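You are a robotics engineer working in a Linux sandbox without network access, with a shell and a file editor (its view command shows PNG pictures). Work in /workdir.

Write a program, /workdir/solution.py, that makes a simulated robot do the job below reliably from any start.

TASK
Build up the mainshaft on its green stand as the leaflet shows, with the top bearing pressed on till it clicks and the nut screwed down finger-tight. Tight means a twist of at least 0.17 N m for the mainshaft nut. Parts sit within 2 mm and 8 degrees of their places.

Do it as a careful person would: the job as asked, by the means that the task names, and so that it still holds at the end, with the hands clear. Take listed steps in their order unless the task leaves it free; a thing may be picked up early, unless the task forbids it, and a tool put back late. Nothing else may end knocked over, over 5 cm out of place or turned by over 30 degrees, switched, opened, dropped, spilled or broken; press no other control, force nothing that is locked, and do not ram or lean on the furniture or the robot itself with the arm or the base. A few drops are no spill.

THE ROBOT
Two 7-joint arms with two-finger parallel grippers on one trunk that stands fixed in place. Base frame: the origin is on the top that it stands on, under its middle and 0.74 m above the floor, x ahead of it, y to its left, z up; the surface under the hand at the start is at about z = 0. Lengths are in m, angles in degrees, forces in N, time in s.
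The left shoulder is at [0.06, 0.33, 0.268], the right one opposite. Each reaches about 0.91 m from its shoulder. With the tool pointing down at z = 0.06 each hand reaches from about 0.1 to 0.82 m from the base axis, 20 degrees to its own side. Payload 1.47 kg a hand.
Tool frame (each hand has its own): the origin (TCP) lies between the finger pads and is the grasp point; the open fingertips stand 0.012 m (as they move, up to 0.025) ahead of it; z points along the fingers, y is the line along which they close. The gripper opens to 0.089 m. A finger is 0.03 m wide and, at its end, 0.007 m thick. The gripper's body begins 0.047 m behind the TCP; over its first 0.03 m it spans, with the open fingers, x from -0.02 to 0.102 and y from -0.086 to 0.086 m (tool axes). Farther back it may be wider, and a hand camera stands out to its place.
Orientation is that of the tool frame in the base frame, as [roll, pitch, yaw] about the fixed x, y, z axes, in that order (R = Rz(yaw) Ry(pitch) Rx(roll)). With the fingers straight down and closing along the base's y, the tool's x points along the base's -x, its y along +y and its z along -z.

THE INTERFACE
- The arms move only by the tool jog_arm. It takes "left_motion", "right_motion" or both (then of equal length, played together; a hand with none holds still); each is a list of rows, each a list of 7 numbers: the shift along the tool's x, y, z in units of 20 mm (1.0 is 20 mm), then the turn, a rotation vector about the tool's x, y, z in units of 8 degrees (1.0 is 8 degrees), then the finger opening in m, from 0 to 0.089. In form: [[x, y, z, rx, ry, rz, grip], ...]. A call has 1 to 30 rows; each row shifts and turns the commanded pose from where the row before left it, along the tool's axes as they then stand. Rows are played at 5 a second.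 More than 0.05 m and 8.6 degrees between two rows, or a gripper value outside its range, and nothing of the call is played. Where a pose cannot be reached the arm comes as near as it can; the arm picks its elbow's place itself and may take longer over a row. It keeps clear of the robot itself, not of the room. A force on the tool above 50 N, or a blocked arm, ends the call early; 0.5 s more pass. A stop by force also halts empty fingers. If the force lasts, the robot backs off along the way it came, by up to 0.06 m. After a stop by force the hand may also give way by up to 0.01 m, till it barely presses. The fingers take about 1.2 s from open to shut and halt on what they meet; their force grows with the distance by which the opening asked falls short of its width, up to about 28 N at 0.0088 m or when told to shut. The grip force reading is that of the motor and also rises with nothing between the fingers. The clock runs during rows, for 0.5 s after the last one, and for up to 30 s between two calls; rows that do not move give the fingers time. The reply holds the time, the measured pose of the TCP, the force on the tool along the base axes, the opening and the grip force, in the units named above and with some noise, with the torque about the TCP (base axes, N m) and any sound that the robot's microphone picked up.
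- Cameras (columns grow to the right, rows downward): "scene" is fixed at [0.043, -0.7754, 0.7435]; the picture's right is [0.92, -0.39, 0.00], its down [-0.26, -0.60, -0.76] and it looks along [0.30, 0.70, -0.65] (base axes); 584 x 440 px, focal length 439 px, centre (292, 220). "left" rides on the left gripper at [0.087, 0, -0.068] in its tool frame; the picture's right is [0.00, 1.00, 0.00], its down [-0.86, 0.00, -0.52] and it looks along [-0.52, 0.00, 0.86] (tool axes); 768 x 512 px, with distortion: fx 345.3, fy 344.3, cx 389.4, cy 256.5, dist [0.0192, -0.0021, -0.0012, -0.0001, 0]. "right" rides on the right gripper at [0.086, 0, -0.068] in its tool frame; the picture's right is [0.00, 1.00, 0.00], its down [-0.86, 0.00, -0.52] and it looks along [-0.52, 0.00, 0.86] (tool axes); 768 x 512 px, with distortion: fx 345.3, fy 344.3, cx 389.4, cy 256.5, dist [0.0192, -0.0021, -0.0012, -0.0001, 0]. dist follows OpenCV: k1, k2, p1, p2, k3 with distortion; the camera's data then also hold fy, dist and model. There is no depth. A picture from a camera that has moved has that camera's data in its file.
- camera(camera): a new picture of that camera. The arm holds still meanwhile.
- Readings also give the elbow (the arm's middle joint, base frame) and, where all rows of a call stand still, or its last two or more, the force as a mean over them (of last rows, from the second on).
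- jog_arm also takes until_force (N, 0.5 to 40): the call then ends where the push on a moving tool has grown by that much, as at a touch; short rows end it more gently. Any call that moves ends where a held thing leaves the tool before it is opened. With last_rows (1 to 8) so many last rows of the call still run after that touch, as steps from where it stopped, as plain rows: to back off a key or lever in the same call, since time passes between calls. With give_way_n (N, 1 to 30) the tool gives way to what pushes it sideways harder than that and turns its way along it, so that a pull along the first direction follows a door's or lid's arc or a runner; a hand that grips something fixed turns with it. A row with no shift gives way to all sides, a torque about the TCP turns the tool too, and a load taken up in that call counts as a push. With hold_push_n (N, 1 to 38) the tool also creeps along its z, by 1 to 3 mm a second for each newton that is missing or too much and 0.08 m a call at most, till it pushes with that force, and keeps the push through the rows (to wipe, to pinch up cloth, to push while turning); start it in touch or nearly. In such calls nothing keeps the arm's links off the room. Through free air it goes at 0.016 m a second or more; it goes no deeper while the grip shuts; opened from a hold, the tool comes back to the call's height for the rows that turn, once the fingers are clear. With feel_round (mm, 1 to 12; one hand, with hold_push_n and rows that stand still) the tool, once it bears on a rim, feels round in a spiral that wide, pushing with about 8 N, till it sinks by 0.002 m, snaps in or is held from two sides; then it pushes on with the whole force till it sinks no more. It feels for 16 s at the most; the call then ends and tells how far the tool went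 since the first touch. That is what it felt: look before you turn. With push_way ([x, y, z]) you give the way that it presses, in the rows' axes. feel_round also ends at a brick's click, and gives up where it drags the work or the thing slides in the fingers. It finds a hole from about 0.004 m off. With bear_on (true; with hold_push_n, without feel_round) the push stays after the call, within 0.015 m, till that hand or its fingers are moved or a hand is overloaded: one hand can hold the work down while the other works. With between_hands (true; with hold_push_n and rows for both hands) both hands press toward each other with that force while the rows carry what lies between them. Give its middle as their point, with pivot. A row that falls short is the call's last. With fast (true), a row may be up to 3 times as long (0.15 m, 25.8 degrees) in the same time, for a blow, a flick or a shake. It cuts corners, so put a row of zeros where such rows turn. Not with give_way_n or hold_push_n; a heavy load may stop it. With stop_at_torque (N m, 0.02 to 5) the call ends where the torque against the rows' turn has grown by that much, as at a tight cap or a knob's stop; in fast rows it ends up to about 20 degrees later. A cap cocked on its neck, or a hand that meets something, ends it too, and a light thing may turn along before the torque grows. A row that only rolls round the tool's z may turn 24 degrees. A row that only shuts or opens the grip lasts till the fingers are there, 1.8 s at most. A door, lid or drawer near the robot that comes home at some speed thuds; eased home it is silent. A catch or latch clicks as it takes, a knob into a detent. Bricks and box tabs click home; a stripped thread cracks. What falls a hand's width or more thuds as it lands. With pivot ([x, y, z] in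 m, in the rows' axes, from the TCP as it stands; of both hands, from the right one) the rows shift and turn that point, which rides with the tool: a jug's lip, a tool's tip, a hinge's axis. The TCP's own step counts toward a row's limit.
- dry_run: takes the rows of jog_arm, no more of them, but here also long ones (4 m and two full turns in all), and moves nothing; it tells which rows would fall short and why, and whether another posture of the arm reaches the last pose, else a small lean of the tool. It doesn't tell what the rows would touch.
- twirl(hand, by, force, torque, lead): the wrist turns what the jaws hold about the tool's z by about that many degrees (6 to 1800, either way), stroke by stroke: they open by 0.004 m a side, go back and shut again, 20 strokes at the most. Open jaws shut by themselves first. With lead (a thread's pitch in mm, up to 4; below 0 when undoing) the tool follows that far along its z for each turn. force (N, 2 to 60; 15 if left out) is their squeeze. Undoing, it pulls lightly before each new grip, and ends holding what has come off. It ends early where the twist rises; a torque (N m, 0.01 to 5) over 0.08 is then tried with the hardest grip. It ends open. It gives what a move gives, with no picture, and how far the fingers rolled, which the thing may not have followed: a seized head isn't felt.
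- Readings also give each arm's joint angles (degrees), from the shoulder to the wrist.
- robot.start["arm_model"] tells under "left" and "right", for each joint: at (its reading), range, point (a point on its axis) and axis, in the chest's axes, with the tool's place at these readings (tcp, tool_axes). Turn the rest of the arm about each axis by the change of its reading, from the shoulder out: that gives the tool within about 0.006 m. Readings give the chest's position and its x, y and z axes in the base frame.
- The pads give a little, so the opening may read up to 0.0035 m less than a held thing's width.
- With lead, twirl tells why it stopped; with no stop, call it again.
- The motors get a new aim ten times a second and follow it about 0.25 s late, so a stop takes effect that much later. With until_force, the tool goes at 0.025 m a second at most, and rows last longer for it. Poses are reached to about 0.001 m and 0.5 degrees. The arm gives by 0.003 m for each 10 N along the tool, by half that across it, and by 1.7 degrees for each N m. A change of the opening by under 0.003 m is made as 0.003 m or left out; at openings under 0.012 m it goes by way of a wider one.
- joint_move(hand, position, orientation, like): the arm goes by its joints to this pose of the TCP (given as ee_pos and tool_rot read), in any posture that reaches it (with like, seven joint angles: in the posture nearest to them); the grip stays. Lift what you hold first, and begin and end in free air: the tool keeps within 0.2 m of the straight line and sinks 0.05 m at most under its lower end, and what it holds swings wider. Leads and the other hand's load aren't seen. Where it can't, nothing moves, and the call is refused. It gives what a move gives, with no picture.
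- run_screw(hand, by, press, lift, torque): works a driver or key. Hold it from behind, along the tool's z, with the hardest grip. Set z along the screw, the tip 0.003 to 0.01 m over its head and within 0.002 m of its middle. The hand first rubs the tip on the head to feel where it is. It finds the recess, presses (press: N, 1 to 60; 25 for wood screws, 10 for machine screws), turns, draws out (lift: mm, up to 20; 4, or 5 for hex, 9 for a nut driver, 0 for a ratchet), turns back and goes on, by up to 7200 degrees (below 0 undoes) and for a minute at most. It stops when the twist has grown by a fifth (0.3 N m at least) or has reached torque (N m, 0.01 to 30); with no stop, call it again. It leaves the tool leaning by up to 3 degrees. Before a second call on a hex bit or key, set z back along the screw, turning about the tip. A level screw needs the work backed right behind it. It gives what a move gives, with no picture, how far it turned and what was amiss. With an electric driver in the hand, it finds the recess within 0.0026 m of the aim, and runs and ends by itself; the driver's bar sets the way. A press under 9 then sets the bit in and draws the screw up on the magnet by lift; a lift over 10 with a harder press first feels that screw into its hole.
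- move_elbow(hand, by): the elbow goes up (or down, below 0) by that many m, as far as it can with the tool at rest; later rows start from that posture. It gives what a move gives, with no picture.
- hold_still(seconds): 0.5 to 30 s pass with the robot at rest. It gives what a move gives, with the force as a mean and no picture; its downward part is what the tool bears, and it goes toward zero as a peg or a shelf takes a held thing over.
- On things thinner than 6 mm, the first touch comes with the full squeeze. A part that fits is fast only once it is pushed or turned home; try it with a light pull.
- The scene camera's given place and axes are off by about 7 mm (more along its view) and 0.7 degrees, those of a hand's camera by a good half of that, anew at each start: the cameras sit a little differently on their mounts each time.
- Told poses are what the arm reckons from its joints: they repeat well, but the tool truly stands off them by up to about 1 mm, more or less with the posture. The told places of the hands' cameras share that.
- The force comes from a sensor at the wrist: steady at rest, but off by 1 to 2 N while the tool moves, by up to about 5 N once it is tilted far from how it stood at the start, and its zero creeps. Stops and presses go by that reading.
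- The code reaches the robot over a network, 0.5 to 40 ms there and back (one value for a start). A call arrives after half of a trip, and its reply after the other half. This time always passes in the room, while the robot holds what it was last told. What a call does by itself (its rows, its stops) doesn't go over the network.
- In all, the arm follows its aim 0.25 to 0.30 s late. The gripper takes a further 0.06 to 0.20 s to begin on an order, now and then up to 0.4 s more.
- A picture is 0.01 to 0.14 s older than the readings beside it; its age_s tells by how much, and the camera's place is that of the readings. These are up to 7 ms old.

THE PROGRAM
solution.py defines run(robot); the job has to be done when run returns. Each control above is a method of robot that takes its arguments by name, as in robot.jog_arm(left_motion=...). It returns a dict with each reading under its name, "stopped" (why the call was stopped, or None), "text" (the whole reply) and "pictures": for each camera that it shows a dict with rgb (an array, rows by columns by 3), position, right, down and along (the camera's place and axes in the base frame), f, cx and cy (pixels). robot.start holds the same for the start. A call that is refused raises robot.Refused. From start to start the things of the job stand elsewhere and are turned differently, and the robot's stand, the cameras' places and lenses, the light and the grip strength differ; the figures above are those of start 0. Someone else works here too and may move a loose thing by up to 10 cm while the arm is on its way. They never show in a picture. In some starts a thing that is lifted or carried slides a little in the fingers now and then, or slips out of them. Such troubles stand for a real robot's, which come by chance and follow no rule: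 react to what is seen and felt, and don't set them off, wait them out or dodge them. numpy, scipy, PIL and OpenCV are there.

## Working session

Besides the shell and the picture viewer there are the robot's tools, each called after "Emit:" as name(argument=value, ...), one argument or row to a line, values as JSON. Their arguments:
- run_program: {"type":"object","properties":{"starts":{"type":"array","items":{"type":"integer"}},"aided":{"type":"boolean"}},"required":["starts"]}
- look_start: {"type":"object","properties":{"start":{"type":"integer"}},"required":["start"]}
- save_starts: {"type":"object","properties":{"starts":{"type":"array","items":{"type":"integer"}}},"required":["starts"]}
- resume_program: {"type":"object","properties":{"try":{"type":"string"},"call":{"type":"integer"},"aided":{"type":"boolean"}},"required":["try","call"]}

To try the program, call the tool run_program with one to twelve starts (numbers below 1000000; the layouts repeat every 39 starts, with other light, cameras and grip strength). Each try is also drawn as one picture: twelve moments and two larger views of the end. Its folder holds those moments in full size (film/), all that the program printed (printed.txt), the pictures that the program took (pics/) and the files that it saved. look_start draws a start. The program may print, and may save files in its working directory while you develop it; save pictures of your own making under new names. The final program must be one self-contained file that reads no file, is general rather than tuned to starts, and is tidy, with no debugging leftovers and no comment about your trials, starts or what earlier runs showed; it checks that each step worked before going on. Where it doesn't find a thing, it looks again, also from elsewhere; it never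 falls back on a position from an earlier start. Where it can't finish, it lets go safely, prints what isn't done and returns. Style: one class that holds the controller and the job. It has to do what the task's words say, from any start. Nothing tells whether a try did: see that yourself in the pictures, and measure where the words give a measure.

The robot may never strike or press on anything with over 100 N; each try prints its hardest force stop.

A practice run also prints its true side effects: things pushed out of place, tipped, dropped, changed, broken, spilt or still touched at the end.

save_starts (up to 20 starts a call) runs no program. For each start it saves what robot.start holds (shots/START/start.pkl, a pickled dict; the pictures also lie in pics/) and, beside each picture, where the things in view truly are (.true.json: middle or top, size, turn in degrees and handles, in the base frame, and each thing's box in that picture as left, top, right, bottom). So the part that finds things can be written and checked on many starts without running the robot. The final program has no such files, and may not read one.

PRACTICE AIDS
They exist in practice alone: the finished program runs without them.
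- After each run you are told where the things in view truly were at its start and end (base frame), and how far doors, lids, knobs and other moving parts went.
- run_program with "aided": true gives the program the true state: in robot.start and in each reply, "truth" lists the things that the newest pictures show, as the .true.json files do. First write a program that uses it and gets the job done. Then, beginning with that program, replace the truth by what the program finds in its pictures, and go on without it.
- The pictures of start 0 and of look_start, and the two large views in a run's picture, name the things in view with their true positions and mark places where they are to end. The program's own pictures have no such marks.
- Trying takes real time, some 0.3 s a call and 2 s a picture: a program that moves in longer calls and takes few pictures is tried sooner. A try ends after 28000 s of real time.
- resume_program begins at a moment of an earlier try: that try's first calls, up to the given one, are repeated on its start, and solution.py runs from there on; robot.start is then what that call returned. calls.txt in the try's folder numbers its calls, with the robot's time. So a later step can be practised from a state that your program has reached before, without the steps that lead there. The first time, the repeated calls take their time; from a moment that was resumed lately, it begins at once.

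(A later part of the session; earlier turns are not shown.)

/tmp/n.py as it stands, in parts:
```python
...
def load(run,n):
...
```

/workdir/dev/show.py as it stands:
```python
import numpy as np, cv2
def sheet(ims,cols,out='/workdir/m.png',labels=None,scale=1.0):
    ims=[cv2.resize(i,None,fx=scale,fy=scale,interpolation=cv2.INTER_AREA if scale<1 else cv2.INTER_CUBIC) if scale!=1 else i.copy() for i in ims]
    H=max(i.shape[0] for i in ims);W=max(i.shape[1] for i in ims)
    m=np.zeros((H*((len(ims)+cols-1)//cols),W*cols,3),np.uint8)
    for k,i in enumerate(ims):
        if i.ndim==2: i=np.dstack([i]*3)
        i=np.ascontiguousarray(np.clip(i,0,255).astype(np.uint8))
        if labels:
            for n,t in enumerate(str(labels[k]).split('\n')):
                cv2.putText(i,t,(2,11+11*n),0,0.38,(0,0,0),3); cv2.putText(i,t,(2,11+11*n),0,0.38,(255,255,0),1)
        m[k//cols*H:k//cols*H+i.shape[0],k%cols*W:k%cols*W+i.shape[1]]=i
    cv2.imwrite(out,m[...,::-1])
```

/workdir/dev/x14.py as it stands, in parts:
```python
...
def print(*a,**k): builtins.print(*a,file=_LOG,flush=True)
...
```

Emit:
run_program(
  starts=[234,235,236,238,239,240,242,243,245,246,247,248],
)

```text
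start 234: the program ran to its end; ended at 1237 s after 834 calls; force stops 0; side effects: none; picture: runs/062_start234/film.png
truly, at the start (base frame, m): copper thrust ring middle [0.252, -0.112, 0.019], turned -89.0 degrees; needle bearing middle [0.191, 0.269, 0.017], turned 4.0 degrees; red-ringed gear middle [0.428, 0.178, 0.022], turned -147.0 degrees; brass synchro ring middle [0.243, 0.124, 0.02], turned -59.0 degrees; synchro hub middle [0.078, -0.134, 0.009], turned -127.0 degrees; grooved shift sleeve middle [0.328, 0.121, 0.021], turned -37.0 degrees; brass synchro ring middle [0.339, -0.195, 0.02], turned -23.0 degrees; needle bearing middle [0.422, -0.198, 0.022], turned 7.0 degrees; blue-ringed gear middle [0.423, -0.311, 0.022], turned -160.0 degrees; yellow-ringed gear middle [0.386, 0.015, 0.009], turned 166.0 degrees; distance sleeve middle [0.221, 0.32, 0.015], turned 159.0 degrees; green-ringed gear middle [0.122, -0.041, 0.008], turned -113.0 degrees; black lock washer middle [0.332, 0.291, 0.019], turned 51.0 degrees; mainshaft bearing middle [0.182, -0.405, 0.007], turned -74.0 degrees; mainshaft nut middle [0.083, 0.23, 0.007], turned 60.0 degrees; left gear board middle [0.33, 0.206, 0.009], turned -92.0 degrees
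truly, at the end (base frame, m): red-ringed gear middle [0.28, 0.001, 0.071], turned -175.0 degrees; grooved shift sleeve middle [0.28, 0.0, 0.093], turned -47.0 degrees; brass synchro ring middle [0.28, 0.0, 0.105], turned 9.0 degrees; blue-ringed gear middle [0.28, 0.0, 0.115], turned -90.0 degrees; yellow-ringed gear middle [0.28, 0.0, 0.137], turned 150.0 degrees; distance sleeve middle [0.28, 0.0, 0.151], turned 143.0 degrees; green-ringed gear middle [0.28, 0.0, 0.165], turned -92.0 degrees; black lock washer middle [0.28, -0.001, 0.189], turned 46.0 degrees; mainshaft bearing middle [0.28, 0.0, 0.18], turned -15.0 degrees; mainshaft nut middle [0.28, 0.0, 0.197], turned -137.0 degrees; pump gear middle [0.26, 0.41, 0.036], turned -90.0 degrees; wooden gear block middle [0.26, 0.41, 0.013], turned -90.0 degrees
The shift sleeve does not sit right and is taken off again.
The blue-ringed gear does not sit right and is taken off again.
The mainshaft is built up, with the bearing pressed home and the nut tight.

start 235: the program ran to its end; ended at 1518 s after 1033 calls; force stops 0; side effects: none; picture: runs/062_start235/film.png
truly, at the start (base frame, m): copper thrust ring middle [0.227, -0.116, 0.019], turned -91.0 degrees; needle bearing middle [0.513, 0.258, 0.013], turned -29.0 degrees; red-ringed gear middle [0.39, 0.294, 0.022], turned -84.0 degrees; brass synchro ring middle [0.24, 0.12, 0.02], turned -57.0 degrees; synchro hub middle [0.427, 0.025, 0.009], turned 11.0 degrees; grooved shift sleeve middle [0.389, 0.182, 0.021], turned -144.0 degrees; brass synchro ring middle [0.311, -0.203, 0.02], turned -25.0 degrees; needle bearing middle [0.414, -0.065, 0.017], turned -133.0 degrees; blue-ringed gear middle [0.17, -0.249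, 0.018], turned 2.0 degrees; yellow-ringed gear middle [0.216, 0.308, 0.018], turned 15.0 degrees; distance sleeve middle [0.278, 0.044, 0.016], turned 175.0 degrees; green-ringed gear middle [0.482, -0.368, 0.008], turned 138.0 degrees; black lock washer middle [0.325, 0.29, 0.019], turned 53.0 degrees; mainshaft bearing middle [0.304, -0.411, 0.007], turned -126.0 degrees; mainshaft nut middle [0.107, -0.007, 0.007], turned 30.0 degrees; mainshaft leaflet middle [0.61, -0.051, 0.133], turned -87.0 degrees
truly, at the end (base frame, m): red-ringed gear middle [0.279, 0.0, 0.071], turned -105.0 degrees; brass synchro ring middle [0.281, 0.0, 0.105], turned -85.0 degrees; grooved shift sleeve middle [0.28, 0.0, 0.093], turned -5.0 degrees; brass synchro ring middle [0.28, 0.0, 0.081], turned 7.0 degrees; blue-ringed gear middle [0.28, 0.0, 0.115], turned 40.0 degrees; yellow-ringed gear middle [0.28, 0.0, 0.137], turned -28.0 degrees; green-ringed gear middle [0.28, 0.0, 0.165], turned -150.0 degrees; black lock washer middle [0.281, 0.0, 0.189], turned 52.0 degrees; mainshaft bearing middle [0.28, 0.0, 0.18], turned -51.0 degrees; mainshaft nut middle [0.28, 0.0, 0.197], turned 93.0 degrees
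The shift sleeve does not sit right and is taken off again.
Mishap: the needle bearing slipped out of the fingers.
Mishap: the blue-ringed gear is not where it was seen.
The mainshaft is built up, with the bearing pressed home and the nut tight.

start 236: the program ran to its end; ended at 1488 s after 995 calls; force stops 0; side effects: none; picture: runs/062_start236/film.png
truly, at the start (base frame, m): copper thrust ring middle [0.24, -0.02, 0.019], turned -90.0 degrees; needle bearing middle [0.455, 0.114, 0.013], turned -21.0 degrees; red-ringed gear middle [0.125, 0.107, 0.013], turned 48.0 degrees; brass synchro ring middle [0.244, 0.219, 0.02], turned -60.0 degrees; synchro hub middle [0.136, -0.084, 0.009], turned 108.0 degrees; grooved shift sleeve middle [0.238, 0.384, 0.021], turned 81.0 degrees; brass synchro ring middle [0.325, -0.105, 0.02], turned -24.0 degrees; needle bearing middle [0.106, 0.004, 0.013], turned 102.0 degrees; blue-ringed gear middle [0.053, -0.161, 0.013], turned -4.0 degrees; yellow-ringed gear middle [0.312, 0.298, 0.018], turned 78.0 degrees; distance sleeve middle [0.428, 0.213, 0.015], turned -68.0 degrees; green-ringed gear middle [0.382, 0.084, 0.008], turned 152.0 degrees; black lock washer middle [0.337, 0.385, 0.019], turned 50.0 degrees; mainshaft bearing middle [0.187, -0.324, 0.007], turned 0.0 degrees; mainshaft nut middle [0.162, 0.186, 0.007], turned 45.0 degrees; flange nut middle [0.29, 0.624, 0.082], turned -90.0 degrees
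truly, at the end (base frame, m): red-ringed gear middle [0.28, 0.1, 0.071], turned 48.0 degrees; brass synchro ring middle [0.281, 0.1, 0.105], turned -68.0 degrees; grooved shift sleeve middle [0.28, 0.1, 0.093], turned 61.0 degrees; blue-ringed gear middle [0.28, 0.1, 0.115], turned 60.0 degrees; yellow-ringed gear middle [0.28, 0.1, 0.137], turned 28.0 degrees; distance sleeve middle [0.28, 0.1, 0.151], turned -79.0 degrees; green-ringed gear middle [0.28, 0.1, 0.165], turned 151.0 degrees; black lock washer middle [0.28, 0.1, 0.189], turned -24.0 degrees; mainshaft bearing middle [0.28, 0.1, 0.18], turned -48.0 degrees; mainshaft nut middle [0.28, 0.1, 0.197], turned 12.0 degrees; pump gear middle [0.26, 0.51, 0.036], turned -90.0 degrees; wooden gear block middle [0.26, 0.51, 0.013], turned -90.0 degrees
Mishap: the red-ringed gear slipped out of the fingers.
The grip on the needle bearing did not hold.
Mishap: the needle bearing slipped out of the fingers.
Mishap: the blue-ringed gear is not where it was seen.
The mainshaft is built up, with the bearing pressed home and the nut tight.

start 238: the program ran to its end; ended at 1239 s after 834 calls; force stops 0; side effects: none; picture: runs/062_start238/film.png
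truly, at the start (base frame, m): copper thrust ring middle [0.24, -0.22, 0.019], turned -90.0 degrees; needle bearing middle [0.078, 0.036, 0.013], turned -30.0 degrees; red-ringed gear middle [0.429, 0.19, 0.022], turned 107.0 degrees; brass synchro ring middle [0.25, 0.021, 0.02], turned -59.0 degrees; grooved shift sleeve middle [0.169, -0.12, 0.012], turned 104.0 degrees; brass synchro ring middle [0.325, -0.305, 0.02], turned -24.0 degrees; needle bearing middle [0.286, -0.519, 0.013], turned 174.0 degrees; blue-ringed gear middle [0.103, -0.242, 0.013], turned 83.0 degrees; yellow-ringed gear middle [0.416, -0.078, 0.009], turned -144.0 degrees; distance sleeve middle [0.203, 0.19, 0.011], turned 123.0 degrees; green-ringed gear middle [0.396, -0.181, 0.017], turned 159.0 degrees; black lock washer middle [0.34, 0.188, 0.019], turned 51.0 degrees; mainshaft bearing middle [0.408, -0.433, 0.015], turned -18.0 degrees; mainshaft nut middle [0.451, 0.011, 0.016], turned -106.0 degrees; left gear board middle [0.338, 0.103, 0.009], turned -92.0 degrees; right gear board middle [0.325, -0.305, 0.009], turned -90.0 degrees
truly, at the end (base frame, m): red-ringed gear middle [0.281, -0.1, 0.071], turned 83.0 degrees; grooved shift sleeve middle [0.28, -0.101, 0.093], turned 87.0 degrees; brass synchro ring middle [0.28, -0.1, 0.105], turned 38.0 degrees; blue-ringed gear middle [0.281, -0.1, 0.115], turned 48.0 degrees; yellow-ringed gear middle [0.28, -0.1, 0.137], turned -151.0 degrees; distance sleeve middle [0.28, -0.099, 0.151], turned 29.0 degrees; green-ringed gear middle [0.28, -0.1, 0.165], turned 150.0 degrees; black lock washer middle [0.28, -0.1, 0.189], turned 125.0 degrees; mainshaft bearing middle [0.28, -0.1, 0.18], turned 77.0 degrees; mainshaft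 nut middle [0.28, -0.1, 0.197], turned -115.0 degrees
The brass synchro ring does not sit right and is taken off again.
Mishap: the mainshaft bearing slipped out of the fingers.
The mainshaft is built up, with the bearing pressed home and the nut tight.

start 239: the program ran to its end; ended at 1386 s after 927 calls; force stops 0; side effects: none; picture: runs/062_start239/film.png
truly, at the start (base frame, m): copper thrust ring middle [0.188, -0.169, 0.019], turned -90.0 degrees; needle bearing middle [0.189, 0.176, 0.022], turned 94.0 degrees; red-ringed gear middle [0.044, 0.182, 0.013], turned -66.0 degrees; brass synchro ring middle [0.19, 0.07, 0.02], turned -57.0 degrees; synchro hub middle [0.267, -0.13, 0.018], turned -125.0 degrees; grooved shift sleeve middle [0.275, 0.07, 0.021], turned -35.0 degrees; brass synchro ring middle [0.274, -0.253, 0.02], turned -24.0 degrees; needle bearing middle [0.246, -0.427, 0.013], turned 27.0 degrees; blue-ringed gear middle [0.366, -0.305, 0.022], turned -48.0 degrees; yellow-ringed gear middle [0.408, 0.239, 0.015], turned -171.0 degrees; green-ringed gear middle [0.354, -0.052, 0.008], turned -75.0 degrees; black lock washer middle [0.275, 0.24, 0.019], turned 53.0 degrees; mainshaft bearing middle [0.384, -0.227, 0.016], turned 14.0 degrees; mainshaft nut middle [0.345, 0.177, 0.016], turned -17.0 degrees; left gear board middle [0.275, 0.155, 0.009], turned -90.0 degrees; pump gear middle [0.21, 0.36, 0.036], turned -90.0 degrees
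truly, at the end (base frame, m): red-ringed gear middle [0.23, -0.05, 0.071], turned -177.0 degrees; grooved shift sleeve middle [0.23, -0.05, 0.093], turned -57.0 degrees; brass synchro ring middle [0.229, -0.05, 0.105], turned 18.0 degrees; blue-ringed gear middle [0.229, -0.05, 0.115], turned -12.0 degrees; yellow-ringed gear middle [0.23, -0.05, 0.137], turned 151.0 degrees; distance sleeve middle [0.23, -0.05, 0.151], turned -11.0 degrees; green-ringed gear middle [0.23, -0.05, 0.165], turned -31.0 degrees; black lock washer middle [0.23, -0.05, 0.189], turned 40.0 degrees; mainshaft bearing middle [0.23, -0.05, 0.18], turned 44.0 degrees; mainshaft nut middle [0.23, -0.05, 0.197], turned -42.0 degrees; pump cover middle [0.24, 0.53, 0.069], turned -90.0 degrees; brass wear plate middle [0.24, 0.53, 0.055], turned -90.0 degrees; flange nut middle [0.24, 0.474, 0.082], turned -90.0 degrees; pump gear middle [0.21, 0.36, 0.036], turned -90.0 degrees
The shift sleeve does not sit right and is taken off again.
Mishap: the shift sleeve does not sit well in the fingers.
Mishap: the yellow-ringed gear is not where it was seen.
The mainshaft is built up, with the bearing pressed home and the nut tight.

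start 240: the program ran to its end; ended at 1243 s after 843 calls; force stops 0; side effects: none; picture: runs/062_start240/film.png
truly, at the start (base frame, m): copper thrust ring middle [0.254, -0.054, 0.019], turned -92.0 degrees; red-ringed gear middle [0.477, 0.367, 0.018], turned 98.0 degrees; brass synchro ring middle [0.254, 0.217, 0.02], turned -54.0 degrees; synchro hub middle [0.208, 0.111, 0.014], turned 59.0 degrees; grooved shift sleeve middle [0.385, 0.265, 0.021], turned 154.0 degrees; brass synchro ring middle [0.336, -0.143, 0.02], turned -26.0 degrees; needle bearing middle [0.346, -0.256, 0.022], turned 79.0 degrees; blue-ringed gear middle [0.33, -0.055, 0.022], turned -64.0 degrees; yellow-ringed gear middle [0.39, 0.101, 0.009], turned 4.0 degrees; black lock washer middle [0.329, 0.391, 0.019], turned 56.0 degrees; mainshaft bearing middle [0.452, -0.229, 0.016], turned -103.0 degrees; mainshaft nut middle [0.263, 0.325, 0.016], turned -40.0 degrees; left gear board middle [0.334, 0.306, 0.009], turned -87.0 degrees; pump gear middle [0.26, 0.51, 0.036], turned -90.0 degrees
truly, at the end (base frame, m): red-ringed gear middle [0.28, 0.101, 0.071], turned -39.0 degrees; brass synchro ring middle [0.28, 0.1, 0.105], turned -81.0 degrees; grooved shift sleeve middle [0.279, 0.1, 0.093], turned 125.0 degrees; blue-ringed gear middle [0.28, 0.101, 0.115], turned -48.0 degrees; yellow-ringed gear middle [0.28, 0.1, 0.137], turned 32.0 degrees; distance sleeve middle [0.28, 0.1, 0.151], turned 66.0 degrees; green-ringed gear middle [0.28, 0.1, 0.165], turned 87.0 degrees; black lock washer middle [0.28, 0.1, 0.189], turned -20.0 degrees; mainshaft bearing middle [0.28, 0.1, 0.18], turned -79.0 degrees; mainshaft nut middle [0.28,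 0.1, 0.197], turned -95.0 degrees; pump cover middle [0.29, 0.68, 0.069], turned -90.0 degrees; pump gear middle [0.26, 0.51, 0.036], turned -90.0 degrees; wooden gear block middle [0.26, 0.51, 0.013], turned -90.0 degrees
Mishap: the mainshaft nut is not down on its seat.
The mainshaft is built up, with the bearing pressed home and the nut tight.

start 242: the program ran to its end; ended at 1178 s after 793 calls; force stops 0; side effects: none; picture: runs/062_start242/film.png
truly, at the start (base frame, m): copper thrust ring middle [0.253, -0.233, 0.019], turned -88.0 degrees; needle bearing middle [0.102, 0.096, 0.013], turned 144.0 degrees; red-ringed gear middle [0.186, 0.214, 0.019], turned 163.0 degrees; brass synchro ring middle [0.24, 0.02, 0.02], turned -57.0 degrees; synchro hub middle [0.154, -0.427, 0.009], turned 129.0 degrees; grooved shift sleeve middle [0.296, 0.115, 0.021], turned -89.0 degrees; brass synchro ring middle [0.341, -0.314, 0.02], turned -22.0 degrees; needle bearing middle [0.39, -0.141, 0.013], turned -146.0 degrees; blue-ringed gear middle [0.412, -0.402, 0.022], turned 105.0 degrees; yellow-ringed gear middle [0.422, -0.066, 0.009], turned 42.0 degrees; distance sleeve middle [0.389, 0.196, 0.015], turned -141.0 degrees; green-ringed gear middle [0.167, -0.133, 0.008], turned -54.0 degrees; black lock washer middle [0.325, 0.19, 0.019], turned 53.0 degrees; mainshaft bearing middle [0.443, -0.324, 0.016], turned 83.0 degrees; mainshaft nut middle [0.139, -0.029, 0.007], turned 7.0 degrees; mainshaft leaflet middle [0.6, -0.124, 0.133], turned -90.0 degrees
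truly, at the end (base frame, m): red-ringed gear middle [0.279, -0.1, 0.071], turned 177.0 degrees; brass synchro ring middle [0.28, -0.1, 0.105], turned -87.0 degrees; grooved shift sleeve middle [0.279, -0.1, 0.093], turned -162.0 degrees; blue-ringed gear middle [0.281, -0.1, 0.115], turned 160.0 degrees; yellow-ringed gear middle [0.28, -0.1, 0.137], turned 32.0 degrees; distance sleeve middle [0.28, -0.099, 0.151], turned -147.0 degrees; green-ringed gear middle [0.28, -0.1, 0.165], turned -29.0 degrees; black lock washer middle [0.281, -0.101, 0.189], turned 40.0 degrees; mainshaft bearing middle [0.28, -0.1, 0.18], turned 152.0 degrees; mainshaft nut middle [0.28, -0.1, 0.197], turned 48.0 degrees; pump cover middle [0.29, 0.48, 0.069], turned -90.0 degrees; brass wear plate middle [0.29, 0.48, 0.055], turned -90.0 degrees; flange nut middle [0.29, 0.424, 0.082], turned -90.0 degrees
The shift sleeve does not sit right and is taken off again.
The mainshaft is built up, with the bearing pressed home and the nut tight.

start 243: the program ran to its end; ended at 2288 s after 1431 calls; force stops 0; side effects: none; picture: runs/062_start243/film.png
truly, at the start (base frame, m): copper thrust ring middle [0.19, -0.47, 0.019], turned -90.0 degrees; needle bearing middle [0.318, -0.24, 0.022], turned -85.0 degrees; red-ringed gear middle [0.36, -0.145, 0.022], turned -68.0 degrees; brass synchro ring middle [0.19, -0.23, 0.02], turned -57.0 degrees; synchro hub middle [0.186, -0.73, 0.009], turned 0.0 degrees; grooved shift sleeve middle [0.0, -0.195, 0.012], turned -107.0 degrees; brass synchro ring middle [0.275, -0.555, 0.02], turned -24.0 degrees; needle bearing middle [0.386, -0.628, 0.022], turned -82.0 degrees; blue-ringed gear middle [0.277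, -0.455, 0.022], turned 1.0 degrees; yellow-ringed gear middle [0.327, -0.349, 0.009], turned 92.0 degrees; distance sleeve middle [0.191, -0.025, 0.015], turned -137.0 degrees; green-ringed gear middle [0.4, -0.373, 0.008], turned -174.0 degrees; black lock washer middle [0.275, -0.06, 0.019], turned 53.0 degrees; mainshaft bearing middle [0.068, -0.711, 0.007], turned -100.0 degrees; mainshaft nut middle [0.458, -0.076, 0.007], turned -72.0 degrees; flange nut middle [0.24, 0.174, 0.082], turned -90.0 degrees
truly, at the end (base frame, m): red-ringed gear middle [0.23, -0.351, 0.071], turned -103.0 degrees; brass synchro ring middle [0.23, -0.35, 0.105], turned -107.0 degrees; grooved shift sleeve middle [0.231, -0.35, 0.093], turned 174.0 degrees; brass synchro ring middle [0.229, -0.351, 0.081], turned -3.0 degrees; blue-ringed gear middle [0.23, -0.35, 0.115], turned 5.0 degrees; yellow-ringed gear middle [0.23, -0.35, 0.137], turned 149.0 degrees; distance sleeve middle [0.231, -0.35, 0.151], turned -137.0 degrees; green-ringed gear middle [0.23, -0.35, 0.165], turned -149.0 degrees; black lock washer middle [0.231, -0.35, 0.189], turned 22.0 degrees; mainshaft bearing middle [0.23, -0.35, 0.18], turned -11.0 degrees; mainshaft nut middle [0.23, -0.35, 0.197], turned 169.0 degrees; pump cover middle [0.24, 0.23, 0.069], turned -90.0 degrees; brass wear plate middle [0.24, 0.23, 0.055], turned -90.0 degrees; right gear board middle [0.275, -0.555, 0.009], turned -90.0 degrees; oil pump leaflet middle [0.569, 0.23, 0.133], turned -90.0 degrees
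The brass synchro ring does not sit right and is taken off again.
The blue-ringed gear does not sit right and is taken off again.
Mishap: the distance sleeve was not found.
Mishap: the distance sleeve is not where it was seen.
Mishap: the distance sleeve is not where it was seen.
The grip on the distance sleeve did not hold.
Mishap: the distance sleeve is not where it was seen.
The grip on the distance sleeve did not hold.
The grip on the distance sleeve did not hold.
The grip on the distance sleeve did not hold.
Mishap: the distance sleeve could not be picked up.
Mishap: the mainshaft nut is not where it was seen.
The grip on the mainshaft nut did not hold.
The grip on the mainshaft nut did not hold.
The grip on the mainshaft nut did not hold.
Mishap: the mainshaft nut could not be picked up.
Mishap: the mainshaft nut is not where it was seen.
The grip on the mainshaft nut did not hold.
The grip on the mainshaft nut did not hold.
The grip on the mainshaft nut did not hold.
The grip on the mainshaft nut did not hold.
The grip on the mainshaft nut did not hold.
Mishap: the mainshaft nut could not be picked up.
Mishap: no way was found to the mainshaft nut.
Mishap: the mainshaft nut is not where it was seen.
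The mainshaft is built up, with the bearing pressed home and the nut tight.

start 245: the program ran to its end; ended at 1425 s after 941 calls; force stops 0; side effects: none; picture: runs/062_start245/film.png
truly, at the start (base frame, m): copper thrust ring middle [0.24, -0.12, 0.019], turned -90.0 degrees; needle bearing middle [0.113, 0.207, 0.013], turned 123.0 degrees; red-ringed gear middle [0.36, 0.208, 0.022], turned -120.0 degrees; brass synchro ring middle [0.261, 0.12, 0.02], turned -55.0 degrees; synchro hub middle [0.153, 0.073, 0.009], turned 47.0 degrees; grooved shift sleeve middle [0.136, -0.061, 0.012], turned 33.0 degrees; brass synchro ring middle [0.325, -0.205, 0.02], turned -24.0 degrees; needle bearing middle [0.417, -0.146, 0.022], turned 111.0 degrees; blue-ringed gear middle [0.434, -0.214, 0.022], turned 67.0 degrees; yellow-ringed gear middle [0.438, -0.002, 0.009], turned -35.0 degrees; distance sleeve middle [0.219, 0.33, 0.012], turned 151.0 degrees; green-ringed gear middle [0.356, 0.028, 0.008], turned -61.0 degrees; black lock washer middle [0.339, 0.293, 0.019], turned 55.0 degrees; mainshaft bearing middle [0.063, -0.243, 0.007], turned -80.0 degrees; mainshaft nut middle [0.479, 0.292, 0.012], turned -78.0 degrees; left gear board middle [0.342, 0.209, 0.009], turned -88.0 degrees
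truly, at the end (base frame, m): red-ringed gear middle [0.28, -0.001, 0.071], turned -169.0 degrees; brass synchro ring middle [0.28, 0.0, 0.105], turned -76.0 degrees; grooved shift sleeve middle [0.28, 0.0, 0.093], turned -20.0 degrees; blue-ringed gear middle [0.28, 0.0, 0.115], turned 98.0 degrees; yellow-ringed gear middle [0.28, 0.0, 0.137], turned -29.0 degrees; distance sleeve middle [0.28, 0.0, 0.151], turned 10.0 degrees; green-ringed gear middle [0.28, 0.0, 0.165], turned -150.0 degrees; black lock washer middle [0.28, -0.001, 0.189], turned -36.0 degrees; mainshaft bearing middle [0.28, 0.0, 0.18], turned 170.0 degrees; mainshaft nut middle [0.28, 0.0, 0.197], turned -38.0 degrees; flange nut middle [0.29, 0.636, 0.082], turned -90.0 degrees; pump cover middle [0.29, 0.58, 0.069], turned -90.0 degrees; brass wear plate middle [0.29, 0.58, 0.055], turned -90.0 degrees; flange nut middle [0.29, 0.524, 0.082], turned -90.0 degrees; pump gear middle [0.26, 0.41, 0.036], turned -90.0 degrees; wooden gear block middle [0.26, 0.41, 0.013], turned -90.0 degrees
The shift sleeve does not sit right and is taken off again.
Mishap: the mainshaft nut was not found.
Mishap: no way was found to the mainshaft nut.
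Mishap: the mainshaft nut is not where it was seen.
The mainshaft is built up, with the bearing pressed home and the nut tight.

start 246: the program ran to its end; ended at 1261 s after 867 calls; force stops 0; side effects: none; picture: runs/062_start246/film.png
truly, at the start (base frame, m): copper thrust ring middle [0.247, -0.138, 0.019], turned -86.0 degrees; needle bearing middle [0.429, 0.011, 0.013], turned 93.0 degrees; red-ringed gear middle [0.446, 0.188, 0.022], turned 102.0 degrees; brass synchro ring middle [0.24, 0.12, 0.02], turned -57.0 degrees; synchro hub middle [0.338, -0.001, 0.016], turned 101.0 degrees; grooved shift sleeve middle [0.101, 0.025, 0.012], turned 70.0 degrees; brass synchro ring middle [0.338, -0.217, 0.02], turned -20.0 degrees; needle bearing middle [0.289, -0.343, 0.022], turned 28.0 degrees; blue-ringed gear middle [0.222, -0.366, 0.017], turned 24.0 degrees; yellow-ringed gear middle [0.049, 0.216, 0.009], turned -4.0 degrees; distance sleeve middle [0.389, 0.074, 0.013], turned -98.0 degrees; green-ringed gear middle [0.411, -0.155, 0.017], turned 145.0 degrees; black lock washer middle [0.325, 0.29, 0.019], turned 53.0 degrees; mainshaft bearing middle [0.101, -0.183, 0.007], turned 152.0 degrees; mainshaft nut middle [0.392, 0.273, 0.016], turned 63.0 degrees; mainshaft leaflet middle [0.59, -0.029, 0.133], turned -90.0 degrees
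truly, at the end (base frame, m): red-ringed gear middle [0.28, 0.0, 0.071], turned 93.0 degrees; brass synchro ring middle [0.281, 0.0, 0.105], turned -89.0 degrees; grooved shift sleeve middle [0.279, -0.001, 0.093], turned 105.0 degrees; blue-ringed gear middle [0.281, 0.0, 0.115], turned 114.0 degrees; yellow-ringed gear middle [0.28, 0.0, 0.137], turned 89.0 degrees; distance sleeve middle [0.28, 0.0, 0.151], turned -68.0 degrees; green-ringed gear middle [0.28, 0.0, 0.165], turned 151.0 degrees; black lock washer middle [0.28, 0.0, 0.189], turned -24.0 degrees; mainshaft bearing middle [0.28, 0.0, 0.18], turned 89.0 degrees; mainshaft nut middle [0.28, 0.0, 0.197], turned 15.0 degrees; wooden gear block middle [0.26, 0.41, 0.013], turned -90.0 degrees
The shift sleeve does not sit right and is taken off again.
The grip on the yellow-ringed gear did not hold.
The mainshaft is built up, with the bearing pressed home and the nut tight.

start 247: the program ran to its end; ended at 1669 s after 1146 calls; force stops 0; side effects: none; picture: runs/062_start247/film.png
truly, at the start (base frame, m): copper thrust ring middle [0.24, -0.22, 0.019], turned -90.0 degrees; needle bearing middle [0.104, 0.2, 0.013], turned -79.0 degrees; red-ringed gear middle [0.416, 0.186, 0.022], turned 126.0 degrees; brass synchro ring middle [0.24, 0.02, 0.02], turned -57.0 degrees; synchro hub middle [0.149, -0.095, 0.009], turned -91.0 degrees; grooved shift sleeve middle [0.43, -0.114, 0.012], turned 31.0 degrees; brass synchro ring middle [0.325, -0.305, 0.02], turned -24.0 degrees; needle bearing middle [0.13, -0.39, 0.013], turned 175.0 degrees; blue-ringed gear middle [0.274, -0.4, 0.022], turned -35.0 degrees; yellow-ringed gear middle [0.331, 0.105, 0.018], turned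 104.0 degrees; distance sleeve middle [0.337, -0.005, 0.015], turned -39.0 degrees; green-ringed gear middle [0.316, -0.184, 0.017], turned 32.0 degrees; black lock washer middle [0.325, 0.19, 0.019], turned 53.0 degrees; mainshaft bearing middle [0.402, -0.483, 0.007], turned -176.0 degrees; mainshaft nut middle [0.145, 0.055, 0.007], turned 20.0 degrees; left gear board middle [0.325, 0.105, 0.009], turned -90.0 degrees
truly, at the end (base frame, m): red-ringed gear middle [0.28, -0.101, 0.071], turned 113.0 degrees; grooved shift sleeve middle [0.28, -0.1, 0.093], turned 13.0 degrees; brass synchro ring middle [0.28, -0.099, 0.105], turned 18.0 degrees; blue-ringed gear middle [0.279, -0.1, 0.115], turned 21.0 degrees; yellow-ringed gear middle [0.28, -0.1, 0.137], turned 90.0 degrees; distance sleeve middle [0.28, -0.1, 0.151], turned -38.0 degrees; green-ringed gear middle [0.28, -0.1, 0.165], turned 32.0 degrees; black lock washer middle [0.28, -0.1, 0.189], turned 36.0 degrees; mainshaft bearing middle [0.28, -0.1, 0.18], turned -108.0 degrees; mainshaft nut middle [0.28, -0.1, 0.197], turned 5.0 degrees; pump cover middle [0.29, 0.48, 0.069], turned -90.0 degrees; brass wear plate middle [0.29, 0.48, 0.055], turned -90.0 degrees; flange nut middle [0.29, 0.424, 0.082], turned -90.0 degrees
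The shift sleeve does not sit right and is taken off again.
Mishap: the shift sleeve does not sit well in the fingers.
The grip on the needle bearing did not hold.
The grip on the needle bearing did not hold.
Mishap: no way was found to the needle bearing.
The grip on the needle bearing did not hold.
The grip on the needle bearing did not hold.
The grip on the needle bearing did not hold.
Mishap: no way was found to the needle bearing.
The grip on the needle bearing did not hold.
The mainshaft is built up, with the bearing pressed home and the nut tight.

start 248: the program ran to its end; ended at 1198 s after 811 calls; force stops 0; side effects: none; picture: runs/062_start248/film.png
truly, at the start (base frame, m): copper thrust ring middle [0.252, -0.009, 0.019], turned -88.0 degrees; needle bearing middle [0.123, 0.469, 0.013], turned -6.0 degrees; red-ringed gear middle [0.395, 0.268, 0.022], turned 125.0 degrees; brass synchro ring middle [0.232, 0.229, 0.02], turned -58.0 degrees; grooved shift sleeve middle [0.369, 0.142, 0.012], turned 55.0 degrees; brass synchro ring middle [0.34, -0.091, 0.02], turned -22.0 degrees; needle bearing middle [0.173, -0.097, 0.013], turned 41.0 degrees; blue-ringed gear middle [0.149, -0.24, 0.013], turned -85.0 degrees; yellow-ringed gear middle [0.216, 0.334, 0.018], turned -27.0 degrees; distance sleeve middle [0.441, 0.388, 0.015], turned 104.0 degrees; green-ringed gear middle [0.432, -0.219, 0.014], turned -9.0 degrees; black lock washer middle [0.321, 0.397, 0.019], turned 52.0 degrees; mainshaft bearing middle [0.428, -0.009, 0.016], turned 63.0 degrees; mainshaft nut middle [0.453, 0.095, 0.007], turned -120.0 degrees; flange nut middle [0.29, 0.624, 0.082], turned -90.0 degrees; pump gear middle [0.26, 0.51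, 0.036], turned -90.0 degrees
truly, at the end (base frame, m): red-ringed gear middle [0.279, 0.1, 0.071], turned 110.0 degrees; brass synchro ring middle [0.28, 0.1, 0.105], turned -71.0 degrees; grooved shift sleeve middle [0.279, 0.1, 0.093], turned 31.0 degrees; blue-ringed gear middle [0.28, 0.1, 0.115], turned -151.0 degrees; yellow-ringed gear middle [0.28, 0.1, 0.137], turned -87.0 degrees; distance sleeve middle [0.28, 0.1, 0.151], turned 19.0 degrees; green-ringed gear middle [0.28, 0.1, 0.165], turned 149.0 degrees; black lock washer middle [0.28, 0.099, 0.189], turned -2.0 degrees; mainshaft bearing middle [0.28, 0.1, 0.18], turned 93.0 degrees; mainshaft nut middle [0.28, 0.1, 0.197], turned -20.0 degrees; flange nut middle [0.29, 0.624, 0.082], turned -90.0 degrees; pump cover middle [0.29, 0.68, 0.069], turned -90.0 degrees; brass wear plate middle [0.29, 0.68, 0.055], turned -90.0 degrees; pump gear middle [0.26, 0.51, 0.036], turned -90.0 degrees; wooden gear block middle [0.26, 0.51, 0.013], turned -90.0 degrees
Mishap: the needle bearing is not where it was seen.
The mainshaft is built up, with the bearing pressed home and the nut tight.
```

```bash
cd /workdir; ls runs/062_start243 runs/062_start243/pics | head -20; ls runs/062_start243/pics | wc -l; head -5 runs/062_start243/calls.txt; cat dev/sum.sh
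```

```text
runs/062_start243:
calls.txt
film
film.png
pics
printed.txt
solution.py

runs/062_start243/pics:
000_left.json
000_left.png
000_right.json
000_right.png
000_scene.json
000_scene.png
001_scene.json
001_scene.png
004_right.json
004_right.png
007_left.json
692
1 0.0 s camera
2 2.6 s joint_move
3 4.0 s joint_move
4 4.0 s camera
5 5.5 s joint_move
for d in runs/$1_start*; do echo "--- $d $(tail -1 $d/log.txt)"; grep -E 'Mishap|Not done|take off|put down|refused|jogged|off posture|no way|heard|felt|STOP|twirl' $d/log.txt | grep -v "STOP.*sank" | grep -v "\['heard: snap'\]" | sed 's/stopped in row . (.* hand): //; s/; the commanded pose is now the measured one//; s/ F \[.*//' | cut -c1-130 | grep -v -E 'STOP.*(torque|twist)' ; done
```

View /workdir/runs/062_start243/film.png

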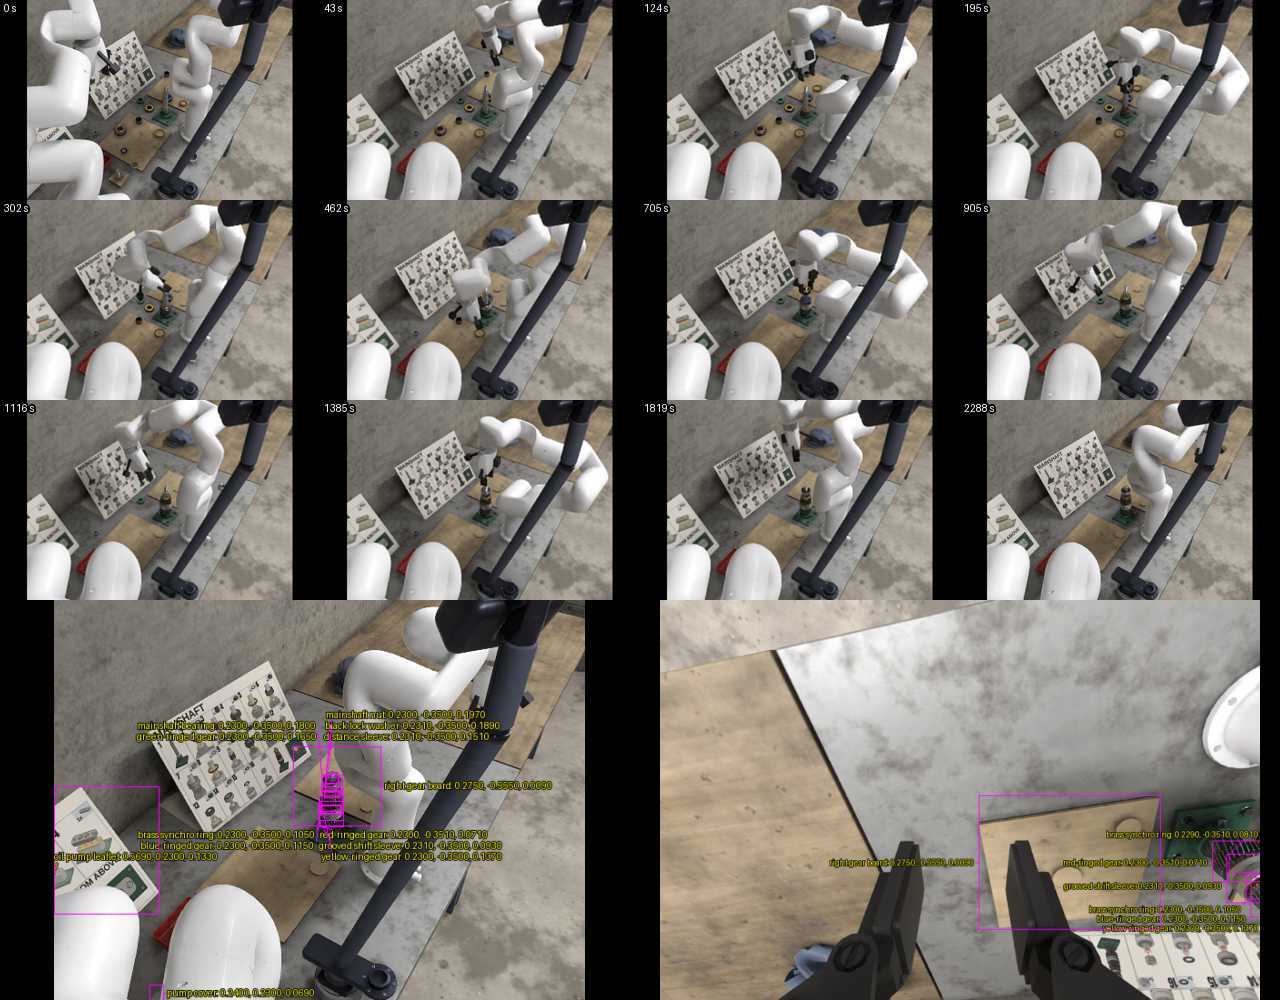

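```bash
cd /workdir; cat runs/062_start243/pics/004_right.json | head -c 600; echo; cat > /tmp/low.py <<'E'
import sys,glob,json,numpy as np,cv2; sys.path.insert(0,'/workdir/dev')
from show import sheet
run,t0,t1=sys.argv[1],float(sys.argv[2]),float(sys.argv[3]); step=int(sys.argv[4]) if len(sys.argv)>4 else 1
T={int(l.split()[0]):float(l.split()[1]) for l in open(f'/workdir/runs/{run}/calls.txt')}
ims=[];labs=[]
fs=sorted(glob.glob(f'/workdir/runs/{run}/pics/*.json'),key=lambda f:int(f.split('/')[-1].split('_')[0]))
for f in fs:
    n=int(f.split('/')[-1].split('_')[0]); d=json.load(open(f))
    if 'scene' in f or n not in T or not t0<T[n]<t1 or 'position' not in d or d['position'][2]>0.19: continue
    R=np.array([d['right'],d['down'],d['along']]); G=np.array([[0.0, 1.0, 0.0], [-0.857, 0.0, -0.515], [-0.515, 0.0, 0.857]])
    A=R.T@G; tcp=np.array(d['position'])-A@np.array([0.087,0,-0.068])
    im=cv2.imread(f[:-4]+'png')[...,::-1]; ims.append(cv2.resize(im[130:480,215:565],(165,165),interpolation=cv2.INTER_AREA)); labs.append('%d %s t%.0f\n%.0f %.0f %.0f'%(n,f.split('_')[-1][0],T[n],*tcp*1000))
print(len(ims)); sheet(ims[::step][:56],8,labels=labs[::step][:56])
E
python /tmp/low.py 062_start243 760 2288
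```

```text
{"position": [0.2563, -0.1474, 0.4209], "right": [0.681, -0.7323, 0.0033], "down": [-0.7283, -0.6771, 0.1057], "along": [-0.0752, -0.0743, -0.9944], "f": 345.3, "cx": 389.4, "cy": 256.5, "fy": 344.3, "dist": [0.0192, -0.0021, -0.0012, -0.0001, 0], "model": "radial", "age_s": 0.022}
18
```

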